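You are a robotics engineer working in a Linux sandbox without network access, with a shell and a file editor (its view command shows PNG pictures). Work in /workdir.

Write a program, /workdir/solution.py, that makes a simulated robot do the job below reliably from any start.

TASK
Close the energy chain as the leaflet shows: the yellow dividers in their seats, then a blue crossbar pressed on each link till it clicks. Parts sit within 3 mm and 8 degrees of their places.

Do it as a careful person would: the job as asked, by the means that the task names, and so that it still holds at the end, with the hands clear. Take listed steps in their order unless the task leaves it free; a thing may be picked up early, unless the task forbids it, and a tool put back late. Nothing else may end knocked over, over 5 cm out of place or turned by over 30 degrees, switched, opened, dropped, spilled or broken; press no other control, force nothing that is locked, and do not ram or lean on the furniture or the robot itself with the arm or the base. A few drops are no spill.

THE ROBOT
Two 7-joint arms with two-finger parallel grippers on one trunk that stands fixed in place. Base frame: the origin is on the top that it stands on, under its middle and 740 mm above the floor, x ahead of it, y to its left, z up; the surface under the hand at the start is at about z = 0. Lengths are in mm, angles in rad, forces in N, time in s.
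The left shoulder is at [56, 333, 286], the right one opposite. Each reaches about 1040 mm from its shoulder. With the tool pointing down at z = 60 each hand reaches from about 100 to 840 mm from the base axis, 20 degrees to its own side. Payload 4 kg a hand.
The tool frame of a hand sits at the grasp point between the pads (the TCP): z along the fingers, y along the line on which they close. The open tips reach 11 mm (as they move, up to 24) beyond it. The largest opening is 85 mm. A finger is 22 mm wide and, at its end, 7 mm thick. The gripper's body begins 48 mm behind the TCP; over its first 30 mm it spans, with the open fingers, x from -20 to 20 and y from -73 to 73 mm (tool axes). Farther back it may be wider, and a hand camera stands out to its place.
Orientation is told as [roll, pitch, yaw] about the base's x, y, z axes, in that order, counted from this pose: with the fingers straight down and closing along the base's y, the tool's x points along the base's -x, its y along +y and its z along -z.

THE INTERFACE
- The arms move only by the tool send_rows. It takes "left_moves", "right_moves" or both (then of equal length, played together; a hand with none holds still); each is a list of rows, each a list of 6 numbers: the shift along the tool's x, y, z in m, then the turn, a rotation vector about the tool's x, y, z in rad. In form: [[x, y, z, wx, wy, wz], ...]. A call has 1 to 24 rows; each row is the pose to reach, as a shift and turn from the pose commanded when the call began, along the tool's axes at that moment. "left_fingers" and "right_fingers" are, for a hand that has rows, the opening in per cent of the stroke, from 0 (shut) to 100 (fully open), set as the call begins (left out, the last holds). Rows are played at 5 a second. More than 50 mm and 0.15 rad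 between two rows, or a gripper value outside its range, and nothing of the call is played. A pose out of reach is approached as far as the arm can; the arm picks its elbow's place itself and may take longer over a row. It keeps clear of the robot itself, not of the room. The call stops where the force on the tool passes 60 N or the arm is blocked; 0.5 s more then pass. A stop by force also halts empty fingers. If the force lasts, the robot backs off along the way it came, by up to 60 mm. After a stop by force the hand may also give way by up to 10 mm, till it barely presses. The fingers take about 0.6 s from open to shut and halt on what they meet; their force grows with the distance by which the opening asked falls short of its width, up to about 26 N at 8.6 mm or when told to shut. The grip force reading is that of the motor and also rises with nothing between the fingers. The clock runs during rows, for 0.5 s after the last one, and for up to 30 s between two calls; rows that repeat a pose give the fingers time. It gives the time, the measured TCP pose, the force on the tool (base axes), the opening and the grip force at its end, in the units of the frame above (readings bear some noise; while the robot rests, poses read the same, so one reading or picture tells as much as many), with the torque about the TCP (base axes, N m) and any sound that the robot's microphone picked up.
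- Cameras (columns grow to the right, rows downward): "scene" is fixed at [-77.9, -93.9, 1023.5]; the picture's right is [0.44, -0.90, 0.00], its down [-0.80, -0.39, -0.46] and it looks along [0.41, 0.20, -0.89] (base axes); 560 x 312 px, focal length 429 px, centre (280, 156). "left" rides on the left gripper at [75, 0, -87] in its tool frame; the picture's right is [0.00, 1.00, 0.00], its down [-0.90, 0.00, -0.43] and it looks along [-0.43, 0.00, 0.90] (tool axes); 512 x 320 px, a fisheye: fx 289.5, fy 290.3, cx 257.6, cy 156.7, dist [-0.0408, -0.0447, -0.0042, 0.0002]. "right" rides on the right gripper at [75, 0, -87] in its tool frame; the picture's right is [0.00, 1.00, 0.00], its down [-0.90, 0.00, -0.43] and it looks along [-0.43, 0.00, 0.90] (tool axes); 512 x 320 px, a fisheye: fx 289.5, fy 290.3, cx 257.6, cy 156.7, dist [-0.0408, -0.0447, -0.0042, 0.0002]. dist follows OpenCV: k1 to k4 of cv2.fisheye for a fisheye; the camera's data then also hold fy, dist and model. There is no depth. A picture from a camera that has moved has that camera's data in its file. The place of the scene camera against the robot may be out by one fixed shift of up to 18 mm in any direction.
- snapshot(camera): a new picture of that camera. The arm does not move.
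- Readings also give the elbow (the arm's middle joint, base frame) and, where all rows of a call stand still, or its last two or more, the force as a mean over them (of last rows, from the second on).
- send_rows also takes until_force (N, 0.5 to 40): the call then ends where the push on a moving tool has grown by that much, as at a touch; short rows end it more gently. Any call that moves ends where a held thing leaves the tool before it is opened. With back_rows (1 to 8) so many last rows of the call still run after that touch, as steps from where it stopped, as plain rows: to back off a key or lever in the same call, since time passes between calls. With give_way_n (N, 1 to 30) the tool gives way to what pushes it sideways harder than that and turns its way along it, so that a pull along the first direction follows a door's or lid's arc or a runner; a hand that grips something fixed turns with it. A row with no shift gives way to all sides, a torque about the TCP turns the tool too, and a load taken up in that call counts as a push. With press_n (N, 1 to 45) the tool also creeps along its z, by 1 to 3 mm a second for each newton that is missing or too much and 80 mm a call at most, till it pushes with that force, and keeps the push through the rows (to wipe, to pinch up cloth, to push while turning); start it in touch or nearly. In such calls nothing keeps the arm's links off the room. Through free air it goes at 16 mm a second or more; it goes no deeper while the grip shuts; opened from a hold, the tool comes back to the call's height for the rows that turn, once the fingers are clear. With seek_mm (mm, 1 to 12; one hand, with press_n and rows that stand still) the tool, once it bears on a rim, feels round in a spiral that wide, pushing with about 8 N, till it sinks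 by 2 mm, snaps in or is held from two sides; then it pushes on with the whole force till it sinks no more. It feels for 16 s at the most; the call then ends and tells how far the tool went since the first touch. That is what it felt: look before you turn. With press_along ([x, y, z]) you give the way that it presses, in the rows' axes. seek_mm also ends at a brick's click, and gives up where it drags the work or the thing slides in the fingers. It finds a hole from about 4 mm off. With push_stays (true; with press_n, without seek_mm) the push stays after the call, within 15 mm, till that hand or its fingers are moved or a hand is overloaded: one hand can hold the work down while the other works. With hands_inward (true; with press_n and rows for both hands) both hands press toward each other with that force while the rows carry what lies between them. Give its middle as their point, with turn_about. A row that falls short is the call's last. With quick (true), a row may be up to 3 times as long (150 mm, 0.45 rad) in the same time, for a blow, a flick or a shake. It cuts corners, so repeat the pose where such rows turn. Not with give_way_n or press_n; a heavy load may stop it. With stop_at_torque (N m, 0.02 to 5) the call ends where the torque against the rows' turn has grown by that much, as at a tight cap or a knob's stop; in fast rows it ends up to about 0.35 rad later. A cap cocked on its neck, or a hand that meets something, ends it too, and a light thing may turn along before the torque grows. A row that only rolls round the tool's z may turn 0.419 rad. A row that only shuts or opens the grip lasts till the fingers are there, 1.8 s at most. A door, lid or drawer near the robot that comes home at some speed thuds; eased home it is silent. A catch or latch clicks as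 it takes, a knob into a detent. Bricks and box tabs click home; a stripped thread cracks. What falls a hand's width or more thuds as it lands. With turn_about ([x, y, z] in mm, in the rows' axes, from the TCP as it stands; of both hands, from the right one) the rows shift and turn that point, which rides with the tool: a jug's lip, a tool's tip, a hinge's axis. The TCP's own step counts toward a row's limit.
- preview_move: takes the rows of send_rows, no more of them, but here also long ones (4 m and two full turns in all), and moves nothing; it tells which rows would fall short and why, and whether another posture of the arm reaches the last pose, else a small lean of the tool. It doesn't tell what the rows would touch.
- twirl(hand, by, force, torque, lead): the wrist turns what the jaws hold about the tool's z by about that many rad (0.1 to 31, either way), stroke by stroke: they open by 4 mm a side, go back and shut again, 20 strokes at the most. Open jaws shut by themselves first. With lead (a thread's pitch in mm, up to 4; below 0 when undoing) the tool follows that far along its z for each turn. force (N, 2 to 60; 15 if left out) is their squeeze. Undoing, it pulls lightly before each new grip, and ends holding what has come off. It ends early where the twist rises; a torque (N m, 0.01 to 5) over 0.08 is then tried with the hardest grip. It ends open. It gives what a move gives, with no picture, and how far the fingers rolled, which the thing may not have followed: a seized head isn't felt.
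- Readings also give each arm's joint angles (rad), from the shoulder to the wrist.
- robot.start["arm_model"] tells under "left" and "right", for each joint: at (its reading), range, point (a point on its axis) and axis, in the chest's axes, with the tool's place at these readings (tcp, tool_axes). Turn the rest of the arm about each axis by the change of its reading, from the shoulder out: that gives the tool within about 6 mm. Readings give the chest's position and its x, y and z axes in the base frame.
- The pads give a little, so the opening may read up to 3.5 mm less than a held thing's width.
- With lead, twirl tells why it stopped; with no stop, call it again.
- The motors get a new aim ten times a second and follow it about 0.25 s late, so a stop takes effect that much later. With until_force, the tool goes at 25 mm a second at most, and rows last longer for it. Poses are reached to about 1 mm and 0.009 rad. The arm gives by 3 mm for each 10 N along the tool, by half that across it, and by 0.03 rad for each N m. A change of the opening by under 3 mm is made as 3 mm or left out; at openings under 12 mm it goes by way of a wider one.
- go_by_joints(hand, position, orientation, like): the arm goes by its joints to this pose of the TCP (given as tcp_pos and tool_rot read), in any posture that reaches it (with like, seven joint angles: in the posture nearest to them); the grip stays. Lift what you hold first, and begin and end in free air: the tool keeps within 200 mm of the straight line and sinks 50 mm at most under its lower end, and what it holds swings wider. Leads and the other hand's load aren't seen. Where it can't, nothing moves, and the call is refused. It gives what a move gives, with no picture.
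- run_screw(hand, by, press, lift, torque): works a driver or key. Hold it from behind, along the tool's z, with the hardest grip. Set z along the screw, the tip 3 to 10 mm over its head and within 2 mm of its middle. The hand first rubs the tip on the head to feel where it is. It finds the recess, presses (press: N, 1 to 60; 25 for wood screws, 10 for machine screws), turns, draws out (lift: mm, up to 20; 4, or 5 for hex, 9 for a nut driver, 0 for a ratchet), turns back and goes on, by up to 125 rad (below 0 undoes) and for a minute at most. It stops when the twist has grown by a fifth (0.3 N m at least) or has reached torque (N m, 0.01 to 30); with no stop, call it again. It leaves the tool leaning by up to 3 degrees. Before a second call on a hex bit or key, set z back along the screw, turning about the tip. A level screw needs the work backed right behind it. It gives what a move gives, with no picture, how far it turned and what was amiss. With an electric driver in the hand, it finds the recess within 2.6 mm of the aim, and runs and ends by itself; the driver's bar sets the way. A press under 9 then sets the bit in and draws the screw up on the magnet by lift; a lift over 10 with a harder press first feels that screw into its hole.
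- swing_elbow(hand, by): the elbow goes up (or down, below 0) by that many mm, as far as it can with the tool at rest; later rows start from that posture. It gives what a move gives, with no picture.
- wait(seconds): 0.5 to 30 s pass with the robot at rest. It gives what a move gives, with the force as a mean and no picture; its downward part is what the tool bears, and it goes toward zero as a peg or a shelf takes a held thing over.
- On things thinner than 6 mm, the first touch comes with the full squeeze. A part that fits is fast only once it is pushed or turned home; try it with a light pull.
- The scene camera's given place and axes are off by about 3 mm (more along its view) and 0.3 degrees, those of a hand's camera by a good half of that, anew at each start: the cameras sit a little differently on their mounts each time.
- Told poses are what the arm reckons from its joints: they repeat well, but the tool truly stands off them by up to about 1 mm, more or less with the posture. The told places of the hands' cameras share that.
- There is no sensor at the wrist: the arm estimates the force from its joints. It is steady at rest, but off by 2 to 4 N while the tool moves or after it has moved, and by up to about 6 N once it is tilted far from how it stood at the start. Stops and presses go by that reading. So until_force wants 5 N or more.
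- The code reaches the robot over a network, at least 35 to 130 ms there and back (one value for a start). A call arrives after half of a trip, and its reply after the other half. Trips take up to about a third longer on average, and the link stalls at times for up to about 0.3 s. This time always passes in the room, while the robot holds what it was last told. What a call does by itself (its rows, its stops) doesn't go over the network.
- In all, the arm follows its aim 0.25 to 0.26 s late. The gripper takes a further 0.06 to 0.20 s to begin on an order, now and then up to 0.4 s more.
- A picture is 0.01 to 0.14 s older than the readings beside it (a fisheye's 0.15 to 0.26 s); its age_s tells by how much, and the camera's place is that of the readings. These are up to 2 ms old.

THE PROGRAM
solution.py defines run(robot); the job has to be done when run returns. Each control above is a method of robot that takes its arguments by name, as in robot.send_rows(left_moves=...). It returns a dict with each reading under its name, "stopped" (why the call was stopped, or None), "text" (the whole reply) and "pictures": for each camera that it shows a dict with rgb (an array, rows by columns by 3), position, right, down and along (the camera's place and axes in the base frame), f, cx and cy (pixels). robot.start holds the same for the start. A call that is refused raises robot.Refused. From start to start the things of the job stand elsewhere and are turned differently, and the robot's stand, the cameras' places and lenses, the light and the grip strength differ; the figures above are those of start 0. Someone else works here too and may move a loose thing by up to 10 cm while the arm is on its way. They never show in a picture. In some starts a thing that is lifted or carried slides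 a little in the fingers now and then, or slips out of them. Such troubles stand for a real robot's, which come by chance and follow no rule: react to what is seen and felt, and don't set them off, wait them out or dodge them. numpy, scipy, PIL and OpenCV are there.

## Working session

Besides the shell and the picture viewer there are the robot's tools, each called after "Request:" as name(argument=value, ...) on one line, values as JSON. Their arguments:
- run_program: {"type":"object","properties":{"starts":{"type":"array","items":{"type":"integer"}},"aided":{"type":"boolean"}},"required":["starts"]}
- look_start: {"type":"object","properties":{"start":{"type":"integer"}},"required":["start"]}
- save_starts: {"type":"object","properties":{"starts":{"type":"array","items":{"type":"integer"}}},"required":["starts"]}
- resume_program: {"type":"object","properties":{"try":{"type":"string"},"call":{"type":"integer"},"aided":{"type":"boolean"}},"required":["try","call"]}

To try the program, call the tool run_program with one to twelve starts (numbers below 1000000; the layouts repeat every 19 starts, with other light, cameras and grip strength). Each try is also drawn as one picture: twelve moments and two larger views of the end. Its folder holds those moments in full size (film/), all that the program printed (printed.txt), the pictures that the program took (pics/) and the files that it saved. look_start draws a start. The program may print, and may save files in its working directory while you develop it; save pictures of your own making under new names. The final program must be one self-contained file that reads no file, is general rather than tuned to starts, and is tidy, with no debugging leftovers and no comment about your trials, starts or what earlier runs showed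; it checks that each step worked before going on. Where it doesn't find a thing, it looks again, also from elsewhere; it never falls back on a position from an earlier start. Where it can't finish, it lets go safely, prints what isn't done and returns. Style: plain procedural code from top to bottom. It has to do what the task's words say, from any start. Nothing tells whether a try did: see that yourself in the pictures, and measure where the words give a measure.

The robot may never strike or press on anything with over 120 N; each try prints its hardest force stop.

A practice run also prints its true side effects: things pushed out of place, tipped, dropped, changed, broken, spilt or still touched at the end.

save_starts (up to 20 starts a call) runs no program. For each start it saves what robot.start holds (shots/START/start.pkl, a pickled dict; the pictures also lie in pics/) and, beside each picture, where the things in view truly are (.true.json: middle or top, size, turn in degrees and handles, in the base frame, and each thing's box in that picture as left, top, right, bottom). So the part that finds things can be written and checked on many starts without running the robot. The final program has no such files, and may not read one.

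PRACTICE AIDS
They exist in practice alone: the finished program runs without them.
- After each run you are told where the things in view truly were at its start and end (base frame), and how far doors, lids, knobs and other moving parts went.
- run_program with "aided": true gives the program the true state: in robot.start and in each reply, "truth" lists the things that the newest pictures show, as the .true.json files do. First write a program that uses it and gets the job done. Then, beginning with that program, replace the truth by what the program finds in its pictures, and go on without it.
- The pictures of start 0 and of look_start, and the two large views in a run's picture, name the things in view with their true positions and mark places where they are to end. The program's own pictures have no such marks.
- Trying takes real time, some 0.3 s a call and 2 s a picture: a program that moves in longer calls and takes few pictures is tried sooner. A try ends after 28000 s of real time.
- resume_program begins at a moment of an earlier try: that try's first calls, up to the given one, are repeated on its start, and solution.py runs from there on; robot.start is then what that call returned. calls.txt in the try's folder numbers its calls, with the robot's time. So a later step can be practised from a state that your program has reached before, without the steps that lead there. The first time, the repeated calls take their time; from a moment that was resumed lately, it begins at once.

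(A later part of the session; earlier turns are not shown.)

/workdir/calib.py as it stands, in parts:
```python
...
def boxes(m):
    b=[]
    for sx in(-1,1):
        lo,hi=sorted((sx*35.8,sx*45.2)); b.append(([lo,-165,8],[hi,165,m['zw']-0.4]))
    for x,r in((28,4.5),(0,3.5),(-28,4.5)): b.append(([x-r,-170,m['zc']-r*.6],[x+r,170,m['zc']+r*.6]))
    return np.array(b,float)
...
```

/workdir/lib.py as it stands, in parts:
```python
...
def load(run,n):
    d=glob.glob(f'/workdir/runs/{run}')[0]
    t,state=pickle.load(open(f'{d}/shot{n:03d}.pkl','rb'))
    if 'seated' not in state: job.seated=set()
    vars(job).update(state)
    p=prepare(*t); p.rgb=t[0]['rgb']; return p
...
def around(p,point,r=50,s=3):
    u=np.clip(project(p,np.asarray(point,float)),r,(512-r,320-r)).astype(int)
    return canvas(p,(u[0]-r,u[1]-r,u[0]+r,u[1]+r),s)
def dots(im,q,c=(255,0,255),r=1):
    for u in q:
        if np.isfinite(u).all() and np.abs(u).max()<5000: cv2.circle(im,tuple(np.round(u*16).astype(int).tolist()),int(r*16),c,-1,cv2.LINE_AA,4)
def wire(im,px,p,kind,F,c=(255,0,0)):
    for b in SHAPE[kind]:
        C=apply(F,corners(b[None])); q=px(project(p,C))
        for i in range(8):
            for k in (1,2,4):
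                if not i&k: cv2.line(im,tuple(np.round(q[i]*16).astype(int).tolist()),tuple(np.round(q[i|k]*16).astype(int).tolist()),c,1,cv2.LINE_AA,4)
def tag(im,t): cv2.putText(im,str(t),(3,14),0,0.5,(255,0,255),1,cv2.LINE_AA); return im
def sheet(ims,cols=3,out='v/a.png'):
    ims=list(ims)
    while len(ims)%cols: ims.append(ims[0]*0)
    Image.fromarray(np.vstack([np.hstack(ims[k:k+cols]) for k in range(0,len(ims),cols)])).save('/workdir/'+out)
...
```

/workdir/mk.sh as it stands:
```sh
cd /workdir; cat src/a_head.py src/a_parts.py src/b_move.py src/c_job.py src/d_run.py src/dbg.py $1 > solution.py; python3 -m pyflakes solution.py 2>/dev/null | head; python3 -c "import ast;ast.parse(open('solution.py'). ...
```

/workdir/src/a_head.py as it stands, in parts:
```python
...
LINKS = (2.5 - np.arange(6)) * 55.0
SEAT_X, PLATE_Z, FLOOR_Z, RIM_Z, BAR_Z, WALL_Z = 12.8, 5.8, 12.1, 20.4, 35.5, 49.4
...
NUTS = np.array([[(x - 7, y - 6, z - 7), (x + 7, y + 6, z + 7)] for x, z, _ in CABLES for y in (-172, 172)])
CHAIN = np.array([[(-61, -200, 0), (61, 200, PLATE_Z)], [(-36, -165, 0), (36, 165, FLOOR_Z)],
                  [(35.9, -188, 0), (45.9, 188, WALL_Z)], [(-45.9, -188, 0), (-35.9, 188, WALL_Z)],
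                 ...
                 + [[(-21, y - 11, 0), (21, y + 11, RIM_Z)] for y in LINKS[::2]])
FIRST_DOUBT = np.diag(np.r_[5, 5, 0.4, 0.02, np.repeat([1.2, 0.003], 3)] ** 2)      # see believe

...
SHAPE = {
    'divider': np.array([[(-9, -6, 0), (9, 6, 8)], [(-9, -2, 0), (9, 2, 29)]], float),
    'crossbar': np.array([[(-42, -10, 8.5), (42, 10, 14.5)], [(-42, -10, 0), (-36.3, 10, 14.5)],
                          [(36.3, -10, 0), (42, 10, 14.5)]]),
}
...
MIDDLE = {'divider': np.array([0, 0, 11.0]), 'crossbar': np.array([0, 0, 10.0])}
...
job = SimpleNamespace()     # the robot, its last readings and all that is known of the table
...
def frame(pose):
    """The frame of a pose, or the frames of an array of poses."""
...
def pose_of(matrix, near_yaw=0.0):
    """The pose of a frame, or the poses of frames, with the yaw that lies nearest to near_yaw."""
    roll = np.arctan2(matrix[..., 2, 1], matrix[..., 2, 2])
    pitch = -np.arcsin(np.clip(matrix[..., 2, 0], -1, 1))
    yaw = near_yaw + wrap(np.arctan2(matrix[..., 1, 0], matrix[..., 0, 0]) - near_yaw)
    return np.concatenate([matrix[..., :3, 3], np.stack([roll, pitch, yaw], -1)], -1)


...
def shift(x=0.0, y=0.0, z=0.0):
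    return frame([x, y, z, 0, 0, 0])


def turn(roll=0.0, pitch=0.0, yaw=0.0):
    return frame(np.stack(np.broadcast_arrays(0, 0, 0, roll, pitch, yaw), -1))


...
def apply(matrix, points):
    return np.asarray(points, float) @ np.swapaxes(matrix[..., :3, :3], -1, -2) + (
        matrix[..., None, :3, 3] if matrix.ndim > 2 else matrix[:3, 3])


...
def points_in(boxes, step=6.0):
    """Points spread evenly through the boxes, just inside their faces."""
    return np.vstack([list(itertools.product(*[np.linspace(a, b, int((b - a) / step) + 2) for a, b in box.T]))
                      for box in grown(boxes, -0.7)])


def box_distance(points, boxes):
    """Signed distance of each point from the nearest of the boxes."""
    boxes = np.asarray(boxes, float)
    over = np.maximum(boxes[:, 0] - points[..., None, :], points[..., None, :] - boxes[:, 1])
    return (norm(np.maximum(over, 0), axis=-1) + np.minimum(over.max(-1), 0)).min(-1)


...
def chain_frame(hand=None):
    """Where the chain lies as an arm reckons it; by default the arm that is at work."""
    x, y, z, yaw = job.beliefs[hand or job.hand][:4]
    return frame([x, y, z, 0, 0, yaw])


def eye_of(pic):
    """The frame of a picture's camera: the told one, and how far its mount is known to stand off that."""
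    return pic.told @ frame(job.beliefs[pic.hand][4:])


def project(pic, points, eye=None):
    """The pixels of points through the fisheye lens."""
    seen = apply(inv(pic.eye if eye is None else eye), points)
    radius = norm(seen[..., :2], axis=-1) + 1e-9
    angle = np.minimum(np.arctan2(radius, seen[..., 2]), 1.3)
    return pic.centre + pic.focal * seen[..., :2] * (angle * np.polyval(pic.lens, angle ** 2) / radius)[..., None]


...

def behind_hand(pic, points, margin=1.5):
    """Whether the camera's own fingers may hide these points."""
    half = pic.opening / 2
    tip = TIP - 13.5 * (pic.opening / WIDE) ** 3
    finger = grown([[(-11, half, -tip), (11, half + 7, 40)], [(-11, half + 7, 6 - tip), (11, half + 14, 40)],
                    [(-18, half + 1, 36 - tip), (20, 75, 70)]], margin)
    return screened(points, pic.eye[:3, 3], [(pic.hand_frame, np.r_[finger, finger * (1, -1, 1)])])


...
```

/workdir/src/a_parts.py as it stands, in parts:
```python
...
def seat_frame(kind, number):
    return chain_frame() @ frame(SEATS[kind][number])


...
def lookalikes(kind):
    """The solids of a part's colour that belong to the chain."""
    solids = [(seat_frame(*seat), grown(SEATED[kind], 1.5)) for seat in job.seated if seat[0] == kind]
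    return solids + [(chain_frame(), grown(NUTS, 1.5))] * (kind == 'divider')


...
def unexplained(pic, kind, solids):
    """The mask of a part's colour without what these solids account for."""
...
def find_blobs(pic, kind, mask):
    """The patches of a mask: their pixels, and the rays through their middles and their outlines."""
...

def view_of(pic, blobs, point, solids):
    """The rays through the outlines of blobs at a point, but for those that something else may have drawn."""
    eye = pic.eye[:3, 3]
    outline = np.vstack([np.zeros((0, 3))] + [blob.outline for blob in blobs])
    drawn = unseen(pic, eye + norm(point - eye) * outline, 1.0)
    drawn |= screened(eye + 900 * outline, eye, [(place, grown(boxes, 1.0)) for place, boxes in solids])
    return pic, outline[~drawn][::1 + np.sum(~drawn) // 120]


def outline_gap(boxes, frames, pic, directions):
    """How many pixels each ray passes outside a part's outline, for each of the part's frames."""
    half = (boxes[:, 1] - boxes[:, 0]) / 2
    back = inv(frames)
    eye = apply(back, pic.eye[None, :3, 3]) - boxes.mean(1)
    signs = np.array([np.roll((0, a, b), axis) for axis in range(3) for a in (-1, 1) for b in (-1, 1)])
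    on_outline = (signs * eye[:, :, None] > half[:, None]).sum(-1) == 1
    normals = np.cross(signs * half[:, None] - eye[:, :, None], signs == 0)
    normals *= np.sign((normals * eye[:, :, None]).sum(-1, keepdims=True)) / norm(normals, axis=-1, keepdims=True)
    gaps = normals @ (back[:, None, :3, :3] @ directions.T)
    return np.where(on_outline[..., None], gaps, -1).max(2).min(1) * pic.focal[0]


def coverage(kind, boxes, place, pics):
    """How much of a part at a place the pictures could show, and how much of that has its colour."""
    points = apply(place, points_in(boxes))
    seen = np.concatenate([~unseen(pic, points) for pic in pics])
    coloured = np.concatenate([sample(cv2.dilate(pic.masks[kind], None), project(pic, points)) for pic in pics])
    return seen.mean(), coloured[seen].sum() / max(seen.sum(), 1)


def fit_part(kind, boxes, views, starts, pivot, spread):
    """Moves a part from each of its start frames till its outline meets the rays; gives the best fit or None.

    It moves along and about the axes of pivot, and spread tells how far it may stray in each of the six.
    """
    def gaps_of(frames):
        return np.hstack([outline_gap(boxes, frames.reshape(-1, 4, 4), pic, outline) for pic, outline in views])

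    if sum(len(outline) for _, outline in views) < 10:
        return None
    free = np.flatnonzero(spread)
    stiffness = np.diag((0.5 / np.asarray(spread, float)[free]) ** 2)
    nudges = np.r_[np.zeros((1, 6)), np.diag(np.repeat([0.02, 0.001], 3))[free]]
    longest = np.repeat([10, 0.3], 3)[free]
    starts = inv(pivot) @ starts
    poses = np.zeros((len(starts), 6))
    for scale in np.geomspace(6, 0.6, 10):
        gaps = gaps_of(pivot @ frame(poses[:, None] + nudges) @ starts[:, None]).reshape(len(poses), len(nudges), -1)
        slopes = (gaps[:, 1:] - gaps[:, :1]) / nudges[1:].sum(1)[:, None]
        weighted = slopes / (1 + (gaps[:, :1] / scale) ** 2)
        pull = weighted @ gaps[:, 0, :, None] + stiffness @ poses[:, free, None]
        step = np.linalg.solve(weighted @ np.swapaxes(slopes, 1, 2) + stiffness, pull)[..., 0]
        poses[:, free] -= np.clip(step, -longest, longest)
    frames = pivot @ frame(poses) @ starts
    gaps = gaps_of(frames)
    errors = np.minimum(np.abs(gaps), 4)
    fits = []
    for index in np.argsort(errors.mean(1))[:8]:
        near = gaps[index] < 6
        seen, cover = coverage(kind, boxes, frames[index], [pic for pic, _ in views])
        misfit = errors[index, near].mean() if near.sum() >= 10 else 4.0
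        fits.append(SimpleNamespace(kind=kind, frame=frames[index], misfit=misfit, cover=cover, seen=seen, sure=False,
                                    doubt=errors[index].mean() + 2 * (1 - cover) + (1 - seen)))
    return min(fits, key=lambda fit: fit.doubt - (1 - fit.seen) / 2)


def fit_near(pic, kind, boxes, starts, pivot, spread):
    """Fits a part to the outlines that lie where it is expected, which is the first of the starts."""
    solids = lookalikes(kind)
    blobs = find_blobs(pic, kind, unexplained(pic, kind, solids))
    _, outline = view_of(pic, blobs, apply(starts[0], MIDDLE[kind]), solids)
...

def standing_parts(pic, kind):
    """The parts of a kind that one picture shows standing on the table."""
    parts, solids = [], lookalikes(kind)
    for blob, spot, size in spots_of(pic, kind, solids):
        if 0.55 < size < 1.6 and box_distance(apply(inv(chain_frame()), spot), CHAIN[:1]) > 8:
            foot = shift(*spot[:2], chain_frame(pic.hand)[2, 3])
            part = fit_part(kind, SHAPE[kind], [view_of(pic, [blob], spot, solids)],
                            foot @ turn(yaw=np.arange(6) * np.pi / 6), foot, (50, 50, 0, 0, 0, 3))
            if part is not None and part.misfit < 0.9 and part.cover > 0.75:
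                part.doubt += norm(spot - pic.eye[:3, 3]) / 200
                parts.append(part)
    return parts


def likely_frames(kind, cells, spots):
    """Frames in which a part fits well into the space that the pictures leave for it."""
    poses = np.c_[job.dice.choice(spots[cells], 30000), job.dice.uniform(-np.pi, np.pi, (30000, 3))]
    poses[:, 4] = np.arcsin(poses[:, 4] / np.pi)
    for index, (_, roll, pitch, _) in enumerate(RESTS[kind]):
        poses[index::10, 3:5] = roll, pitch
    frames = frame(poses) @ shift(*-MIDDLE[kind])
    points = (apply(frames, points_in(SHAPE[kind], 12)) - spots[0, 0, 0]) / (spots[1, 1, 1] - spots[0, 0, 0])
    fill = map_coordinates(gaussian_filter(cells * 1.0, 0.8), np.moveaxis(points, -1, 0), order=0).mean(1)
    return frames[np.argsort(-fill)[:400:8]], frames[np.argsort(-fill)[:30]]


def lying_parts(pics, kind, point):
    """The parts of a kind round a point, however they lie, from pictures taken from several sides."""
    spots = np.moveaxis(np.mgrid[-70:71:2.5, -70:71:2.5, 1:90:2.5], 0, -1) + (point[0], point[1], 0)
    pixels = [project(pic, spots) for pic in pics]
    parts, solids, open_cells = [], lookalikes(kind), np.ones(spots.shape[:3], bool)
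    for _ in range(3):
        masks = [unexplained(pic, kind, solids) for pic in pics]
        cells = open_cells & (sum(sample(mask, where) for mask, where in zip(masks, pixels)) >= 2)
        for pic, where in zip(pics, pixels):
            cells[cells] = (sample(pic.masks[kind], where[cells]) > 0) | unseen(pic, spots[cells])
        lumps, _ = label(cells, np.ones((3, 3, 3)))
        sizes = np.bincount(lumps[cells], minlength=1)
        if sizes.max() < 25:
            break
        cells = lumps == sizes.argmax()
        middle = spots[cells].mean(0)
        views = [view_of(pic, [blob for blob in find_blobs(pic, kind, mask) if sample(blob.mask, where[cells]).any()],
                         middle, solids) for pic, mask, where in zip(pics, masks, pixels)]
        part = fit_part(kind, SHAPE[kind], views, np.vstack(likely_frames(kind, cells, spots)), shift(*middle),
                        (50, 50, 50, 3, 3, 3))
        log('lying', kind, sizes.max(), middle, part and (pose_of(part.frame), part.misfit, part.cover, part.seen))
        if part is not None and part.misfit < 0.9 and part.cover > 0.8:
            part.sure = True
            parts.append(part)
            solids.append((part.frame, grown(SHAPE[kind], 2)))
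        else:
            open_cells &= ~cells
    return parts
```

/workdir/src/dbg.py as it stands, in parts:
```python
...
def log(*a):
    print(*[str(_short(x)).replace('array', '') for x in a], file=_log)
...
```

View /workdir/v/a.png

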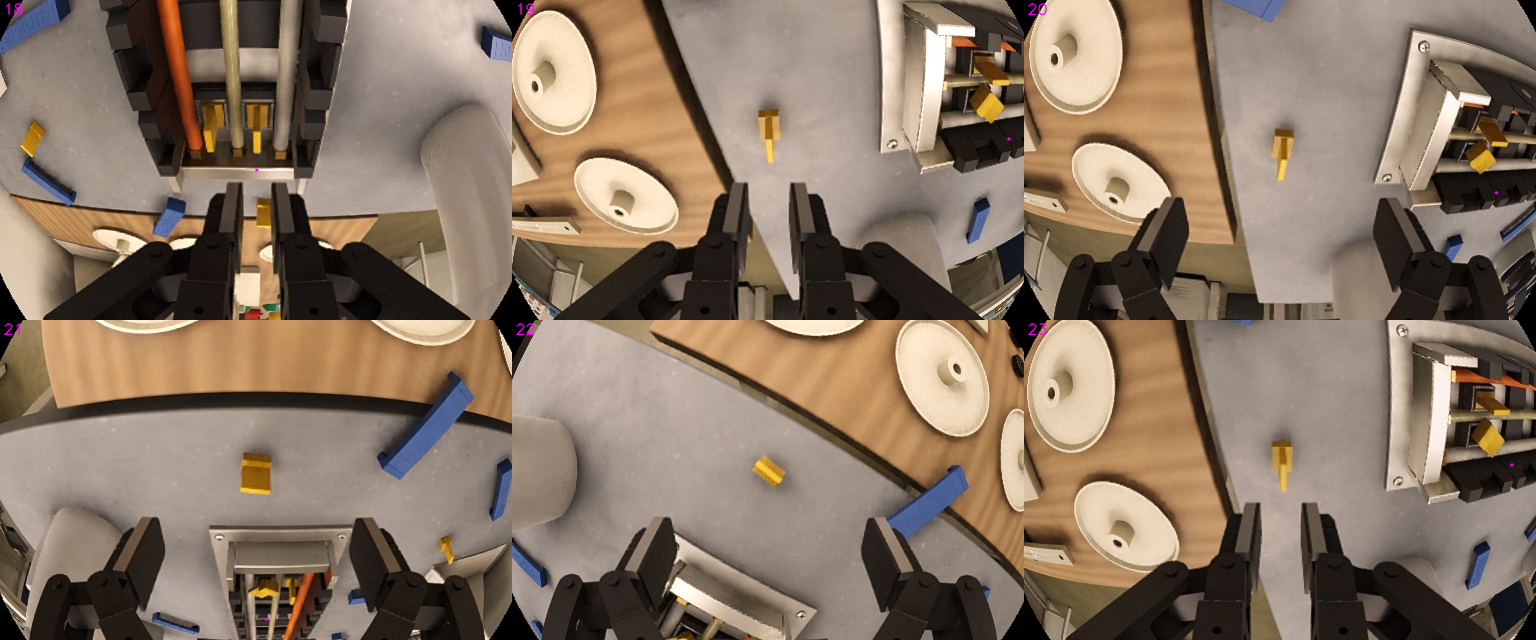

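```bash
cd /workdir && cat > st.py <<'E'
import sys,re,glob,numpy as np
num=lambda l:[float(x) for x in re.findall(r'-?\d+\.?\d*',l)]
for d in sorted(sum([glob.glob(f'/workdir/runs/{a}*') for a in sys.argv[1:]],[])):
    shot=0; out=[]; L=open(d+'/log.txt').read().split('\n'); n=0
    for i,l in enumerate(L):
        m=re.match(r'   \[shot (\d+)',l)
        if m: shot=m.group(1)
        if l.startswith('in hand'):
            v=num(l); n+=1
            if len(v)<9: out.append(f'{shot}:{l[8]} none'); continue
            if max(abs(v[0]),abs(v[2]))>2.4 or abs(v[4])>0.08 or v[6]>0.6 or v[7]<0.8:
                sh=[num(k)[0] for k in L[i:i+7] if 'short' in k[:11]]
                out.append(f'{shot}:{l[8]} x{v[0]} z{v[2]} p{v[4]} m{v[6]} c{v[7]} s{v[8]} {sh}')
        if l.startswith(('LOST','MISSED')): out.append(f'{shot}:{l[:6]}')
        if l.startswith('SEEK'): out.append(f'{shot}:seek{num(l)[0]}')
    print(d.split('/')[-1],n,' | '.join(out[:14]))
E
python3 st.py 011 013
```

```text
011_start3 12 20:d x-3.89 z1.66 p-0.23 m0.7 c0.71 s0.45 [0.53] | 29:d x-2.53 z-0.9 p-0.25 m0.24 c0.76 s0.45 [2.07, 1.77] | 29:seek1.77 | 32:c x-0.01 z-2.55 p-0.01 m0.24 c1.0 s0.9 [0.79]
011_start4 15 16:d x7.8 z-5.37 p0.51 m0.6 c1.0 s0.19 [0.88] | 27:d x2.38 z-3.46 p0.19 m0.39 c0.7 s0.73 [1.24] | 48:LOST c | 61:c x2.23 z1.37 p0.02 m0.62 c0.92 s0.73 [1.07] | 66:c x-2.0 z-0.29 p-0.07 m0.8 c0.85 s0.93 [1.72] | 73:LOST c | 83:LOST c
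011_start5 12 15:seek2.8 | 30:c x2.49 z-1.15 p-0.01 m0.49 c1.0 s0.93 [-0.23] | 42:seek-0.44
011_start9 44 10:LOST d | 18:d none | 30:d none | 42:d x0.33 z-2.46 p0.01 m0.13 c1.0 s0.57 [-2.57] | 66:MISSED | 136:d x1.3 z-2.8 p0.03 m0.14 c1.0 s0.6 [-2.83] | 146:d x1.11 z-2.42 p0.01 m0.12 c1.0 s0.55 [-2.41] | 156:d x2.02 z-2.55 p0.03 m0.19 c1.0 s0.55 [-3.14] | 161:d x1.42 z-3.54 p0.05 m0.24 c1.0 s0.57 [-2.0] | 176:d x1.36 z-2.57 p0.01 m0.18 c1.0 s0.55 [-2.9]
013_start10 66 14:d x10.76 z-9.9 p1.04 m0.37 c1.0 s0.43 [] | 22:d x-11.48 z10.72 p0.01 m0.58 c1.0 s0.5 [] | 23:d x6.98 z-4.42 p-0.45 m0.38 c1.0 s0.3 [4.78] | 28:d x-5.5 z-1.88 p0.05 m0.46 c1.0 s0.67 [12.82, 12.22] | 28:seek12.22 | 29:d x-15.72 z25.52 p0.65 m0.95 c0.9 s0.94 [12.67, 11.77] | 29:seek11.77 | 30:d x-7.75 z9.1 p0.47 m0.76 c0.95 s0.79 [12.27, 11.97] | 30:seek11.97 | 31:d x5.73 z1.2 p-0.03 m0.29 c1.0 s0.21 [-0.64] | 36:d x-14.88 z15.49 p-0.2 m0.8 c0.95 s0.44 [14.33, 13.93] | 36:seek13.93 | 37:d x-12.98 z13.3 p-0.05 m1.01 c0.94 s0.37 [13.93, 13.73] | 37:seek13.73
013_start11 5 22:seek-0.7 | 24:LOST d | 80:d x3.46 z-3.91 p0.74 m0.57 c0.74 s0.46 [8.47, 0.87] | 80:seek0.87
013_start12 13 17:d x2.77 z-2.43 p0.06 m0.12 c0.72 s0.55 [6.3, 0.8] | 17:seek0.8 | 53:seek-3.07
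013_start6 13 38:seek-1.67
013_start7 12 32:seek0.61
013_start8 12 
```

```bash
cd /workdir && cat > t6.py <<'E'
from lib import *
ims=[]
for run,n in (('013_start10',11),('013_start10',14),('011_start4',16),('011_start4',27),('011_start3',20),('011_start3',29),('013_start11',80),('013_start12',17)):
    p=load(run,n)
    im,px=around(p,apply(p.hand_frame,(0,0,-35)),40,4)
    solids=lookalikes('divider')
    for b in find_blobs(p,'divider',unexplained(p,'divider',solids)):
        dots(im,px(project(p,p.eye[:3,3]+100*b.outline)),(255,0,255),1)
    ims.append(tag(im,f'{run[-7:]} {n} lean {pose_of(p.hand_frame)[4]:.2f}'))
sheet(ims,4)
E
python3 t6.py
```

```text
(no output)
```

View /workdir/v/a.png

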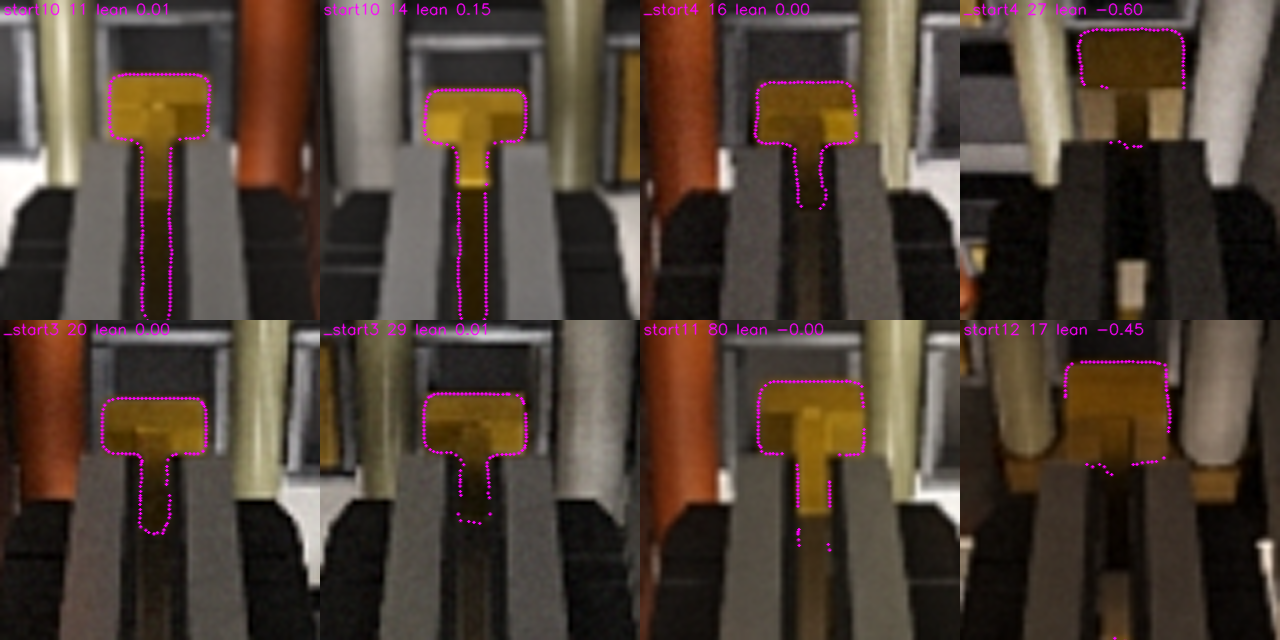

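```bash
cd /workdir && mkdir -p old/v13 && cp src/*.py old/v13/ && python3 - <<'E'
import re
def sub(f,a,b):
    s=open(f).read(); assert s.count(a)==1,(f,a,s.count(a)); open(f,'w').write(s.replace(a,b))
f='src/a_head.py'
s=open(f).read()
a=s.index('CHAIN = np.array'); b=s.index('FIRST_DOUBT =')
s=s[:a]+'''PLATE = [[(-61, -200, 0), (61, 200, PLATE_Z)]]
TROUGH = np.array(PLATE + [[(35.9, -188, 0), (45.9, 188, WALL_Z)], [(-45.9, -188, 0), (-35.9, 188, WALL_Z)],
                           [(-40, 177, 0), (40, 190, 32)], [(-40, -190, 0), (40, -177, 32)], *NUTS]
                  + [[(-36, y - 13.9, 0), (36, y + 13.9, FLOOR_Z)] for y in LINKS]
                  + [[(x - wide * r, -177, z - high * r), (x + wide * r, 177, z + high * r)]
                     for x, z, r in CABLES for wide, high in ((1, 0.35), (0.76, 0.76), (0.35, 1))])
CHAIN = np.r_[TROUGH, [[(-21, y - 11, 0), (21, y + 11, RIM_Z)] for y in LINKS[::2]]]      # with the seats
'''+s[b:]
s=s.replace('def behind_hand(pic, points, margin=1.5):','def behind_hand(pic, points, margin=2.3):')
open(f,'w').write(s)
f='src/a_parts.py'
sub(f,'CHAIN[:1]','PLATE')
sub(f,'''    """The rays through the outlines of blobs at a point, but for those that something else may have drawn."""''',
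'''    """The rays through the outlines of blobs at a point, and which of them something in front may have drawn."""''')
sub(f,'''    return pic, outline[~drawn][::1 + np.sum(~drawn) // 120]
''','''    every = 1 + len(outline) // 140
    return SimpleNamespace(pic=pic, outline=outline[::every], drawn=drawn[::every])
''')
sub(f,'''def outline_gap(boxes, frames, pic, directions):
    """How many pixels each ray passes outside a part's outline, for each of the part's frames."""
    half = (boxes[:, 1] - boxes[:, 0]) / 2
    back = inv(frames)
    eye = apply(back, pic.eye[None, :3, 3]) - boxes.mean(1)
''','''def outline_gap(boxes, frames, view):
    """How many pixels each ray passes outside a part's outline, for each of the part's frames."""
    half = (boxes[:, 1] - boxes[:, 0]) / 2
    back = inv(frames)
    eye = apply(back, view.pic.eye[None, :3, 3]) - boxes.mean(1)
''')
sub(f,'''    gaps = normals @ (back[:, None, :3, :3] @ directions.T)
    return np.where(on_outline[..., None], gaps, -1).max(2).min(1) * pic.focal[0]
''','''    gaps = normals @ (back[:, None, :3, :3] @ view.outline.T)
    gaps = np.where(on_outline[..., None], gaps, -1).max(2).min(1) * view.pic.focal[0]
    return np.where(view.drawn, np.maximum(gaps, 0), gaps)


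def overlap(boxes, frames):
    """How deep a part would stick in the table, the chain or a seated part, for each of its frames."""
    points = apply(frames, points_in(boxes, 8))
    solids = [(chain_frame(), TROUGH)] + [(seat_frame(*seat), SHAPE[seat[0]]) for seat in job.seated]
    gaps = [points[..., 2]] + [box_distance(apply(inv(place), points), solid) for place, solid in solids]
    return np.maximum(-np.min(gaps, (0, 2)), 0)
''')
s=open(f).read()
a=s.index('def fit_part'); b=s.index('def standing_parts')
s=s[:a]+'''def fit_part(kind, boxes, views, starts, pivot, spread):
    """Moves a part from each of its start frames till its outline meets the rays; gives the best fit or None.

    It moves along and about the axes of pivot, and spread tells how far it may stray in each of the six.
    """
    def gaps_of(frames):
        return np.hstack([outline_gap(boxes, frames.reshape(-1, 4, 4), view) for view in views])

    own = ~np.concatenate([view.drawn for view in views])
    if own.sum() < 10:
        return None
    free = np.flatnonzero(spread)
    stiffness = np.diag((0.5 / np.asarray(spread, float)[free]) ** 2)
    nudges = np.r_[np.zeros((1, 6)), np.diag(np.repeat([0.02, 0.001], 3))[free]]
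    longest = np.repeat([10, 0.3], 3)[free]
    starts = inv(pivot) @ starts
    poses = np.zeros((len(starts), 6))
    for scale in np.geomspace(6, 0.6, 10):
        gaps = gaps_of(pivot @ frame(poses[:, None] + nudges) @ starts[:, None]).reshape(len(poses), len(nudges), -1)
        slopes = (gaps[:, 1:] - gaps[:, :1]) / nudges[1:].sum(1)[:, None]
        weighted = slopes / (1 + (gaps[:, :1] / scale) ** 2)
        pull = weighted @ gaps[:, 0, :, None] + stiffness @ poses[:, free, None]
        step = np.linalg.solve(weighted @ np.swapaxes(slopes, 1, 2) + stiffness, pull)[..., 0]
        poses[:, free] -= np.clip(step, -longest, longest)
    frames = pivot @ frame(poses) @ starts
    gaps = gaps_of(frames)
    errors = np.minimum(np.abs(gaps), 4)
    doubts = errors.sum(1) / own.sum() + 0.15 * overlap(boxes, frames)
    fits = []
    for index in np.argsort(doubts)[:12]:
        near = own & (gaps[index] < 6)
        seen, cover = coverage(kind, boxes, frames[index], [view.pic for view in views])
        misfit = errors[index, near].mean() if near.sum() >= 10 else 4.0
        fits.append(SimpleNamespace(kind=kind, frame=frames[index], misfit=misfit, cover=cover, seen=seen, sure=False,
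                                    doubt=doubts[index] + 2 * (1 - cover) + (1 - seen)))
    return min(fits, key=lambda fit: fit.doubt - (1 - fit.seen) / 2)


def fit_near(pic, kind, boxes, place, pivot, spread):
    """Fits a part to the outlines that lie near the place where it is expected."""
    solids = lookalikes(kind)
    view = view_of(pic, find_blobs(pic, kind, unexplained(pic, kind, solids)), apply(place, MIDDLE[kind]), solids, 999)
    near = np.abs(outline_gap(boxes, place[None], view)[0]) < 14
    view.outline, view.drawn = view.outline[near], view.drawn[near]
    return fit_part(kind, boxes, [view], place[None], pivot, spread)


'''+s[b:]
s=s.replace('def view_of(pic, blobs, point, solids):','def view_of(pic, blobs, point, solids, most=140):').replace('every = 1 + len(outline) // 140','every = 1 + len(outline) // most')
s=s.replace('''        cells = open_cells & (''','''        cells = open_cells & (''')
open(f,'w').write(s)
E
cat > t7.py <<'E'
# refit examined spots offline: python3 t7.py RUN:shot,shot ...
from lib import *
import re
def cases(run,kind='divider',inchain=True):
    shot=0; out=[]
    for l in open(f'/workdir/runs/{run}/log.txt'):
        m=re.match(r'   \[shot (\d+)',l)
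        if m: shot=int(m.group(1))
        if l.startswith('lying '+kind):
            v=[float(x) for x in re.findall(r'-?\d+\.?\d*',l)]
            if not out or out[-1][0]!=shot: out.append((shot,np.array(v[1:4])))
    return out
if __name__=='__main__':
    ims=[]
    for a in sys.argv[1:]:
        run,shots=a.split(':'); C=dict(cases(run))
        for n in map(int,shots.split(',')):
            pics=[load(run,k) for k in (n-2,n-1,n)]
            for p in pics: p.eye=eye_of(p)
            t=time.time(); print(run,n,end=' '); parts=lying_parts(pics,'divider',C[n])
            for p in pics:
                im,px=around(p,C[n],38,3)
                for q in parts: wire(im,px,p,'divider',q.frame,(0,0,255))
                ims.append(tag(im,n))
    sheet(ims,6)
E
python3 - <<'E'
from t7 import *
for run in ('012_start0','012_start1','013_start10','013_start11'):
    load(run,12); c=inv(chain_frame())
    print(run,[(n,tuple(apply(c,p).round().astype(int).tolist())) for n,p in cases(run) if abs(apply(c,p)[0])<60])
E
```

```text
012_start0 [(16, (-8, 138, 17)), (23, (-5, 138, 16)), (38, (-8, 52, 15)), (48, (-12, -12, 13)), (58, (-17, 83, 18)), (134, (-17, 83, 18))]
012_start1 [(91, (18, -110, 13)), (158, (16, -111, 15))]
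013_start10 [(20, (-9, 138, 18)), (136, (-10, 139, 27)), (142, (-9, 139, 24)), (145, (-8, 139, 23))]
013_start11 [(30, (-18, -133, 15)), (100, (-15, -134, 16))]
```

```bash
cd /workdir && python3 t7.py 012_start0:16,38,48,58 012_start1:91,158 013_start10:20,136 013_start11:30,100
```

```text
012_start0 16 lying divider 932 [300.42 242.6   16.56] (array([317.05, 243.37,  22.35,  -1.65,  -0.02,   1.59]), 0.611351443222922, 0.9259259259259259, 0.5357142857142857)
012_start0 38 lying divider 826 [300.38 157.11  15.42] (array([291.12, 157.75,   9.18,   0.92,   0.  ,   1.56]), 0.4205754338459342, 1.0, 0.9206349206349206)
012_start0 48 lying divider 973 [296.53  93.01  13.28] (array([297.82, 106.94,  10.53,  -1.33,   0.19,   3.11]), 0.6692536569528359, 1.0, 0.8611111111111112)
lying divider 718 [301.57 156.93  17.32] (array([315.27, 158.25,  21.67,  -1.91,  -0.41,   1.75]), 1.1198938582330427, 0.8910256410256411, 0.6190476190476191)
012_start0 58 lying divider 2256 [295.48 174.15  15.94] (array([289.88, 157.85,   7.61,   0.87,   0.04,   1.51]), 0.7693809167327958, 0.9953051643192489, 0.8452380952380952)
lying divider 1236 [291.51 188.22  17.59] (array([302.51, 185.55,  17.31,  -1.26,  -0.02,   1.33]), 0.44704340807132503, 1.0, 0.9365079365079365)
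012_start1 91 lying divider 430 [327.72  45.45  13.02] (array([324.29,  40.2 ,  10.85,   0.01,   0.77,   1.33]), 1.0664025293718284, 0.8870967741935484, 0.9841269841269841)
012_start1 158 lying divider 335 [324.77  44.55  15.68] (array([324.05,  39.96,  11.26,  -0.02,   0.77,   1.31]), 1.0859917887915296, 0.9325396825396826, 1.0)
013_start10 20 lying divider 1040 [300.61 243.11  17.87] (array([316.99, 242.75,  23.7 ,   1.7 ,  -0.02,  -1.57]), 0.4746761317453413, 1.0, 0.6587301587301587)
013_start10 136 lying divider 1045 [299.62 244.49  26.16] (array([302.71, 244.98,  23.05,   0.32,  -0.03,  -1.59]), 1.082530436523637, 0.9285714285714286, 1.0)
013_start11 30 lying divider 1090 [291.6  120.59  14.57] (array([294.71, 107.75,  22.6 ,   1.78,  -0.57,  -3.11]), 0.42710461496339736, 1.0, 0.9722222222222222)
013_start11 100 lying divider 1053 [294.52 119.48  15.36] (array([293.65, 107.86,  25.07,   1.99,   1.23,  -2.57]), 1.2805619882632835, 0.979757085020243, 0.9801587301587301)
```

View /workdir/v/a.png

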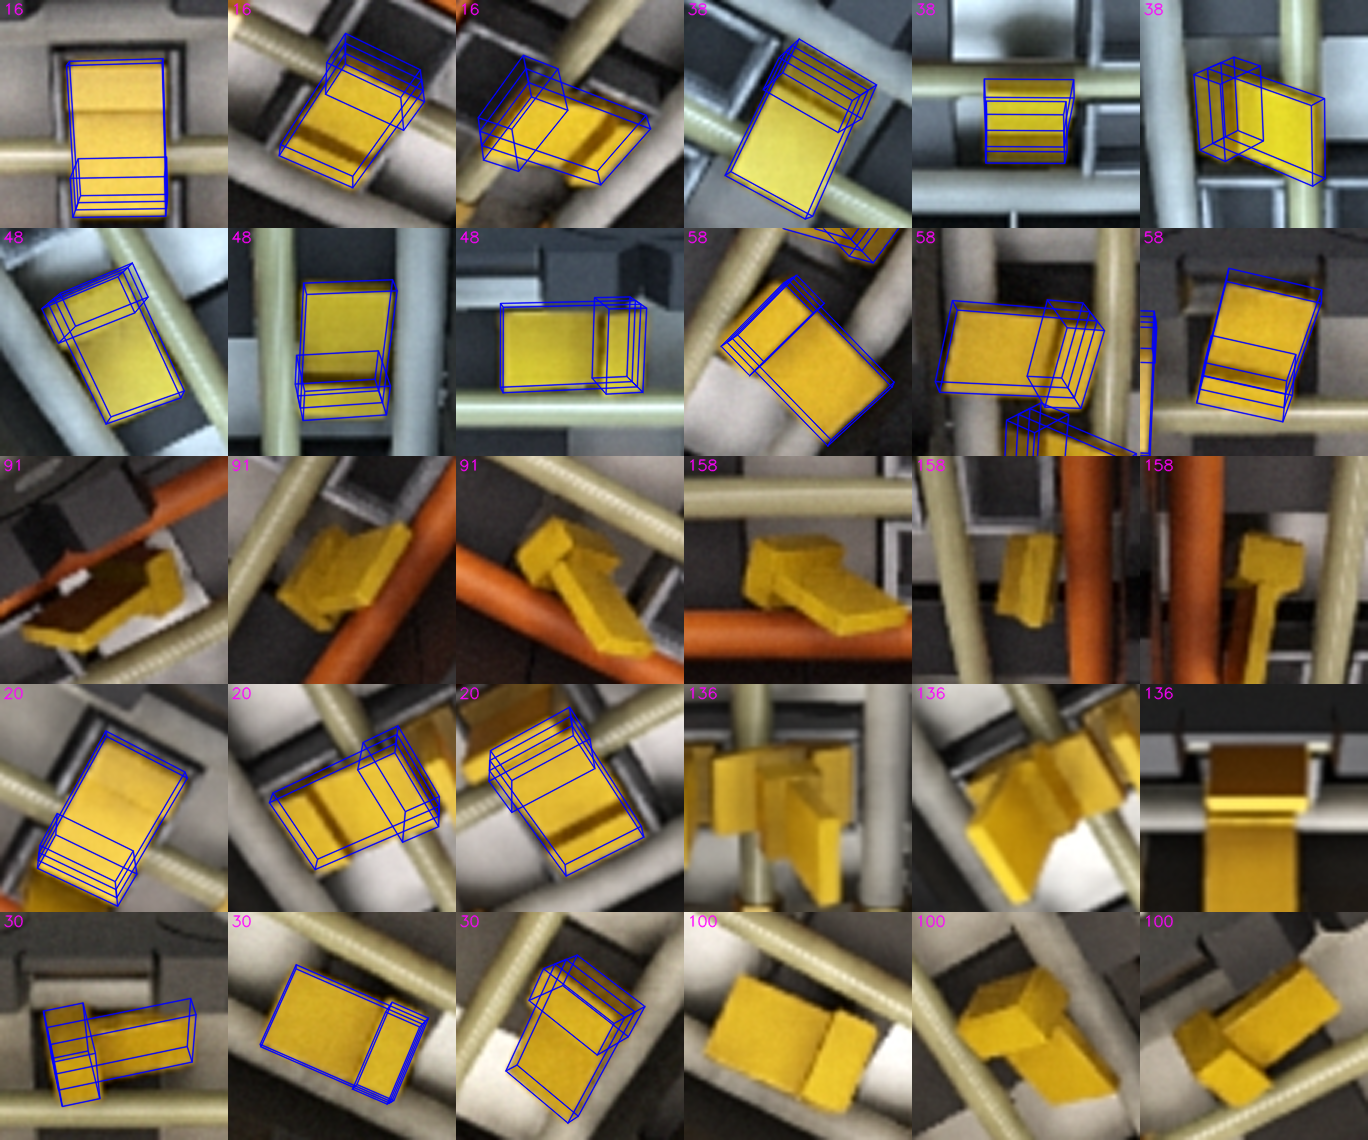

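```bash
cd /workdir && python3 - <<'E'
def sub(f,a,b):
    s=open(f).read(); assert s.count(a)==1,(f,a,s.count(a)); open(f,'w').write(s.replace(a,b))
f='src/a_parts.py'
s=open(f).read()
a=s.index('def likely_frames'); b=s.index('def lying_parts')
open(f,'w').write(s[:a]+s[b:])
sub(f,'''        part = fit_part(kind, SHAPE[kind], views, np.vstack(likely_frames(kind, cells, spots)), shift(*middle),
                        (50, 50, 50, 3, 3, 3))
''','''        turns = turn(*job.dice.uniform(-1, 1, (3, 400)) * [[np.pi], [np.pi / 2], [np.pi]])
        part = fit_part(kind, SHAPE[kind], views, shift(*middle) @ turns @ shift(*-MIDDLE[kind]), shift(*middle),
                        (50, 50, 50, 3, 3, 3))
''')
sub(f,'''    for scale in np.geomspace(6, 0.6, 10):
''','''    for scale in np.geomspace(12 if len(starts) > 1 else 6, 0.6, 14):
''')
sub(f,'''        poses[:, free] -= np.clip(step, -longest, longest)
''','''        poses[:, free] -= np.clip(step, -longest, longest)
        if scale < 7:
            best = np.argsort(np.log1p((gaps[:, 0] / scale) ** 2).sum(1))[:max(int(0.6 * len(poses)), 40)]
            poses, starts = poses[best], starts[best]
''')
sub(f,'''    gaps = normals @ (back[:, None, :3, :3] @ view.outline.T)
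    gaps = np.where(on_outline[..., None], gaps, -1).max(2).min(1) * view.pic.focal[0]
''','''    normals = np.take_along_axis(normals, np.argsort(~on_outline)[..., :6, None], 2)
''' if 0 else '''    normals = np.where(on_outline[..., None], normals @ back[:, None, :3, :3], np.nan).astype(np.float32)
    gaps = (normals.reshape(-1, 3) @ view.outline.T.astype(np.float32)).reshape(*on_outline.shape, -1)
    gaps = np.fmax.reduce(gaps, 2, initial=-1).min(1) * view.pic.focal[0]
''')
sub(f,'''part.misfit < 0.9 and part.cover > 0.8:
            part.sure''','''part.misfit < 1.3 and part.cover > 0.8:
            part.sure''')
E
time python3 t7.py 012_start0:16,38,48,58 012_start1:91,158 013_start10:20,136 013_start11:30,100
```

```text
012_start0 16 lying divider 932 [300.42 242.6   16.56] (array([289.96, 243.03,  16.33,  -1.2 ,  -0.04,  -1.57]), 0.4362648650666756, 1.0, 0.4444444444444444)
012_start0 38 lying divider 826 [300.38 157.11  15.42] (array([291.12, 157.7 ,   9.17,  -0.92,  -0.  ,  -1.57]), 0.42246345602014934, 1.0, 0.9206349206349206)
012_start0 48 lying divider 973 [296.53  93.01  13.28] (array([296.93, 106.9 ,  10.54,   1.33,   0.07,  -0.03]), 0.3834447896463189, 1.0, 0.8928571428571429)
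lying divider 718 [301.57 156.93  17.32] (array([290.64, 158.23,   8.95,  -0.95,   0.04,  -1.58]), 0.7758476979159132, 0.9768518518518519, 0.8571428571428571)
012_start0 58 lying divider 2256 [295.48 174.15  15.94] (array([295.71, 165.99,  31.27,  -1.76,   0.07,  -0.07]), 2.227368481038559, 0.6706349206349206, 1.0)
lying divider 30 [299.3  146.43  57.33] (array([288.79, 146.76,  64.52,   1.62,  -1.25,   1.58]), 1.155835266144326, 0.5850622406639004, 0.9563492063492064)
012_start1 91 lying divider 430 [327.72  45.45  13.02] (array([324.29,  40.16,  10.86,   0.  ,   0.78,   1.33]), 1.0643636595124295, 0.8870967741935484, 0.9841269841269841)
012_start1 158 lying divider 335 [324.77  44.55  15.68] (array([324.04,  39.97,  11.28,  -0.02,   0.77,   1.31]), 1.0856611641529614, 0.9325396825396826, 1.0)
013_start10 20 lying divider 1040 [300.61 243.11  17.87] (array([290.25, 242.34,  16.23,   1.17,   0.01,   1.58]), 0.27655693367784634, 1.0, 0.5396825396825397)
013_start10 136 lying divider 1045 [299.62 244.49  26.16] (array([306.31, 243.64,  21.35,  -0.5 ,   0.06,   1.46]), 1.5645404224104158, 0.9454545454545454, 0.873015873015873)
013_start11 30 lying divider 1090 [291.6  120.59  14.57] (array([294.86, 107.64,  22.02,  -1.74,   0.57,   0.06]), 0.38469724138206296, 1.0, 0.9722222222222222)
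013_start11 100 lying divider 1053 [294.52 119.48  15.36] (array([294.66, 107.45,  22.41,   1.71,  -0.59,  -3.07]), 0.5041855233936009, 1.0, 1.0)
real	0m8.180s
user	0m13.396s
sys	0m0.436s
```

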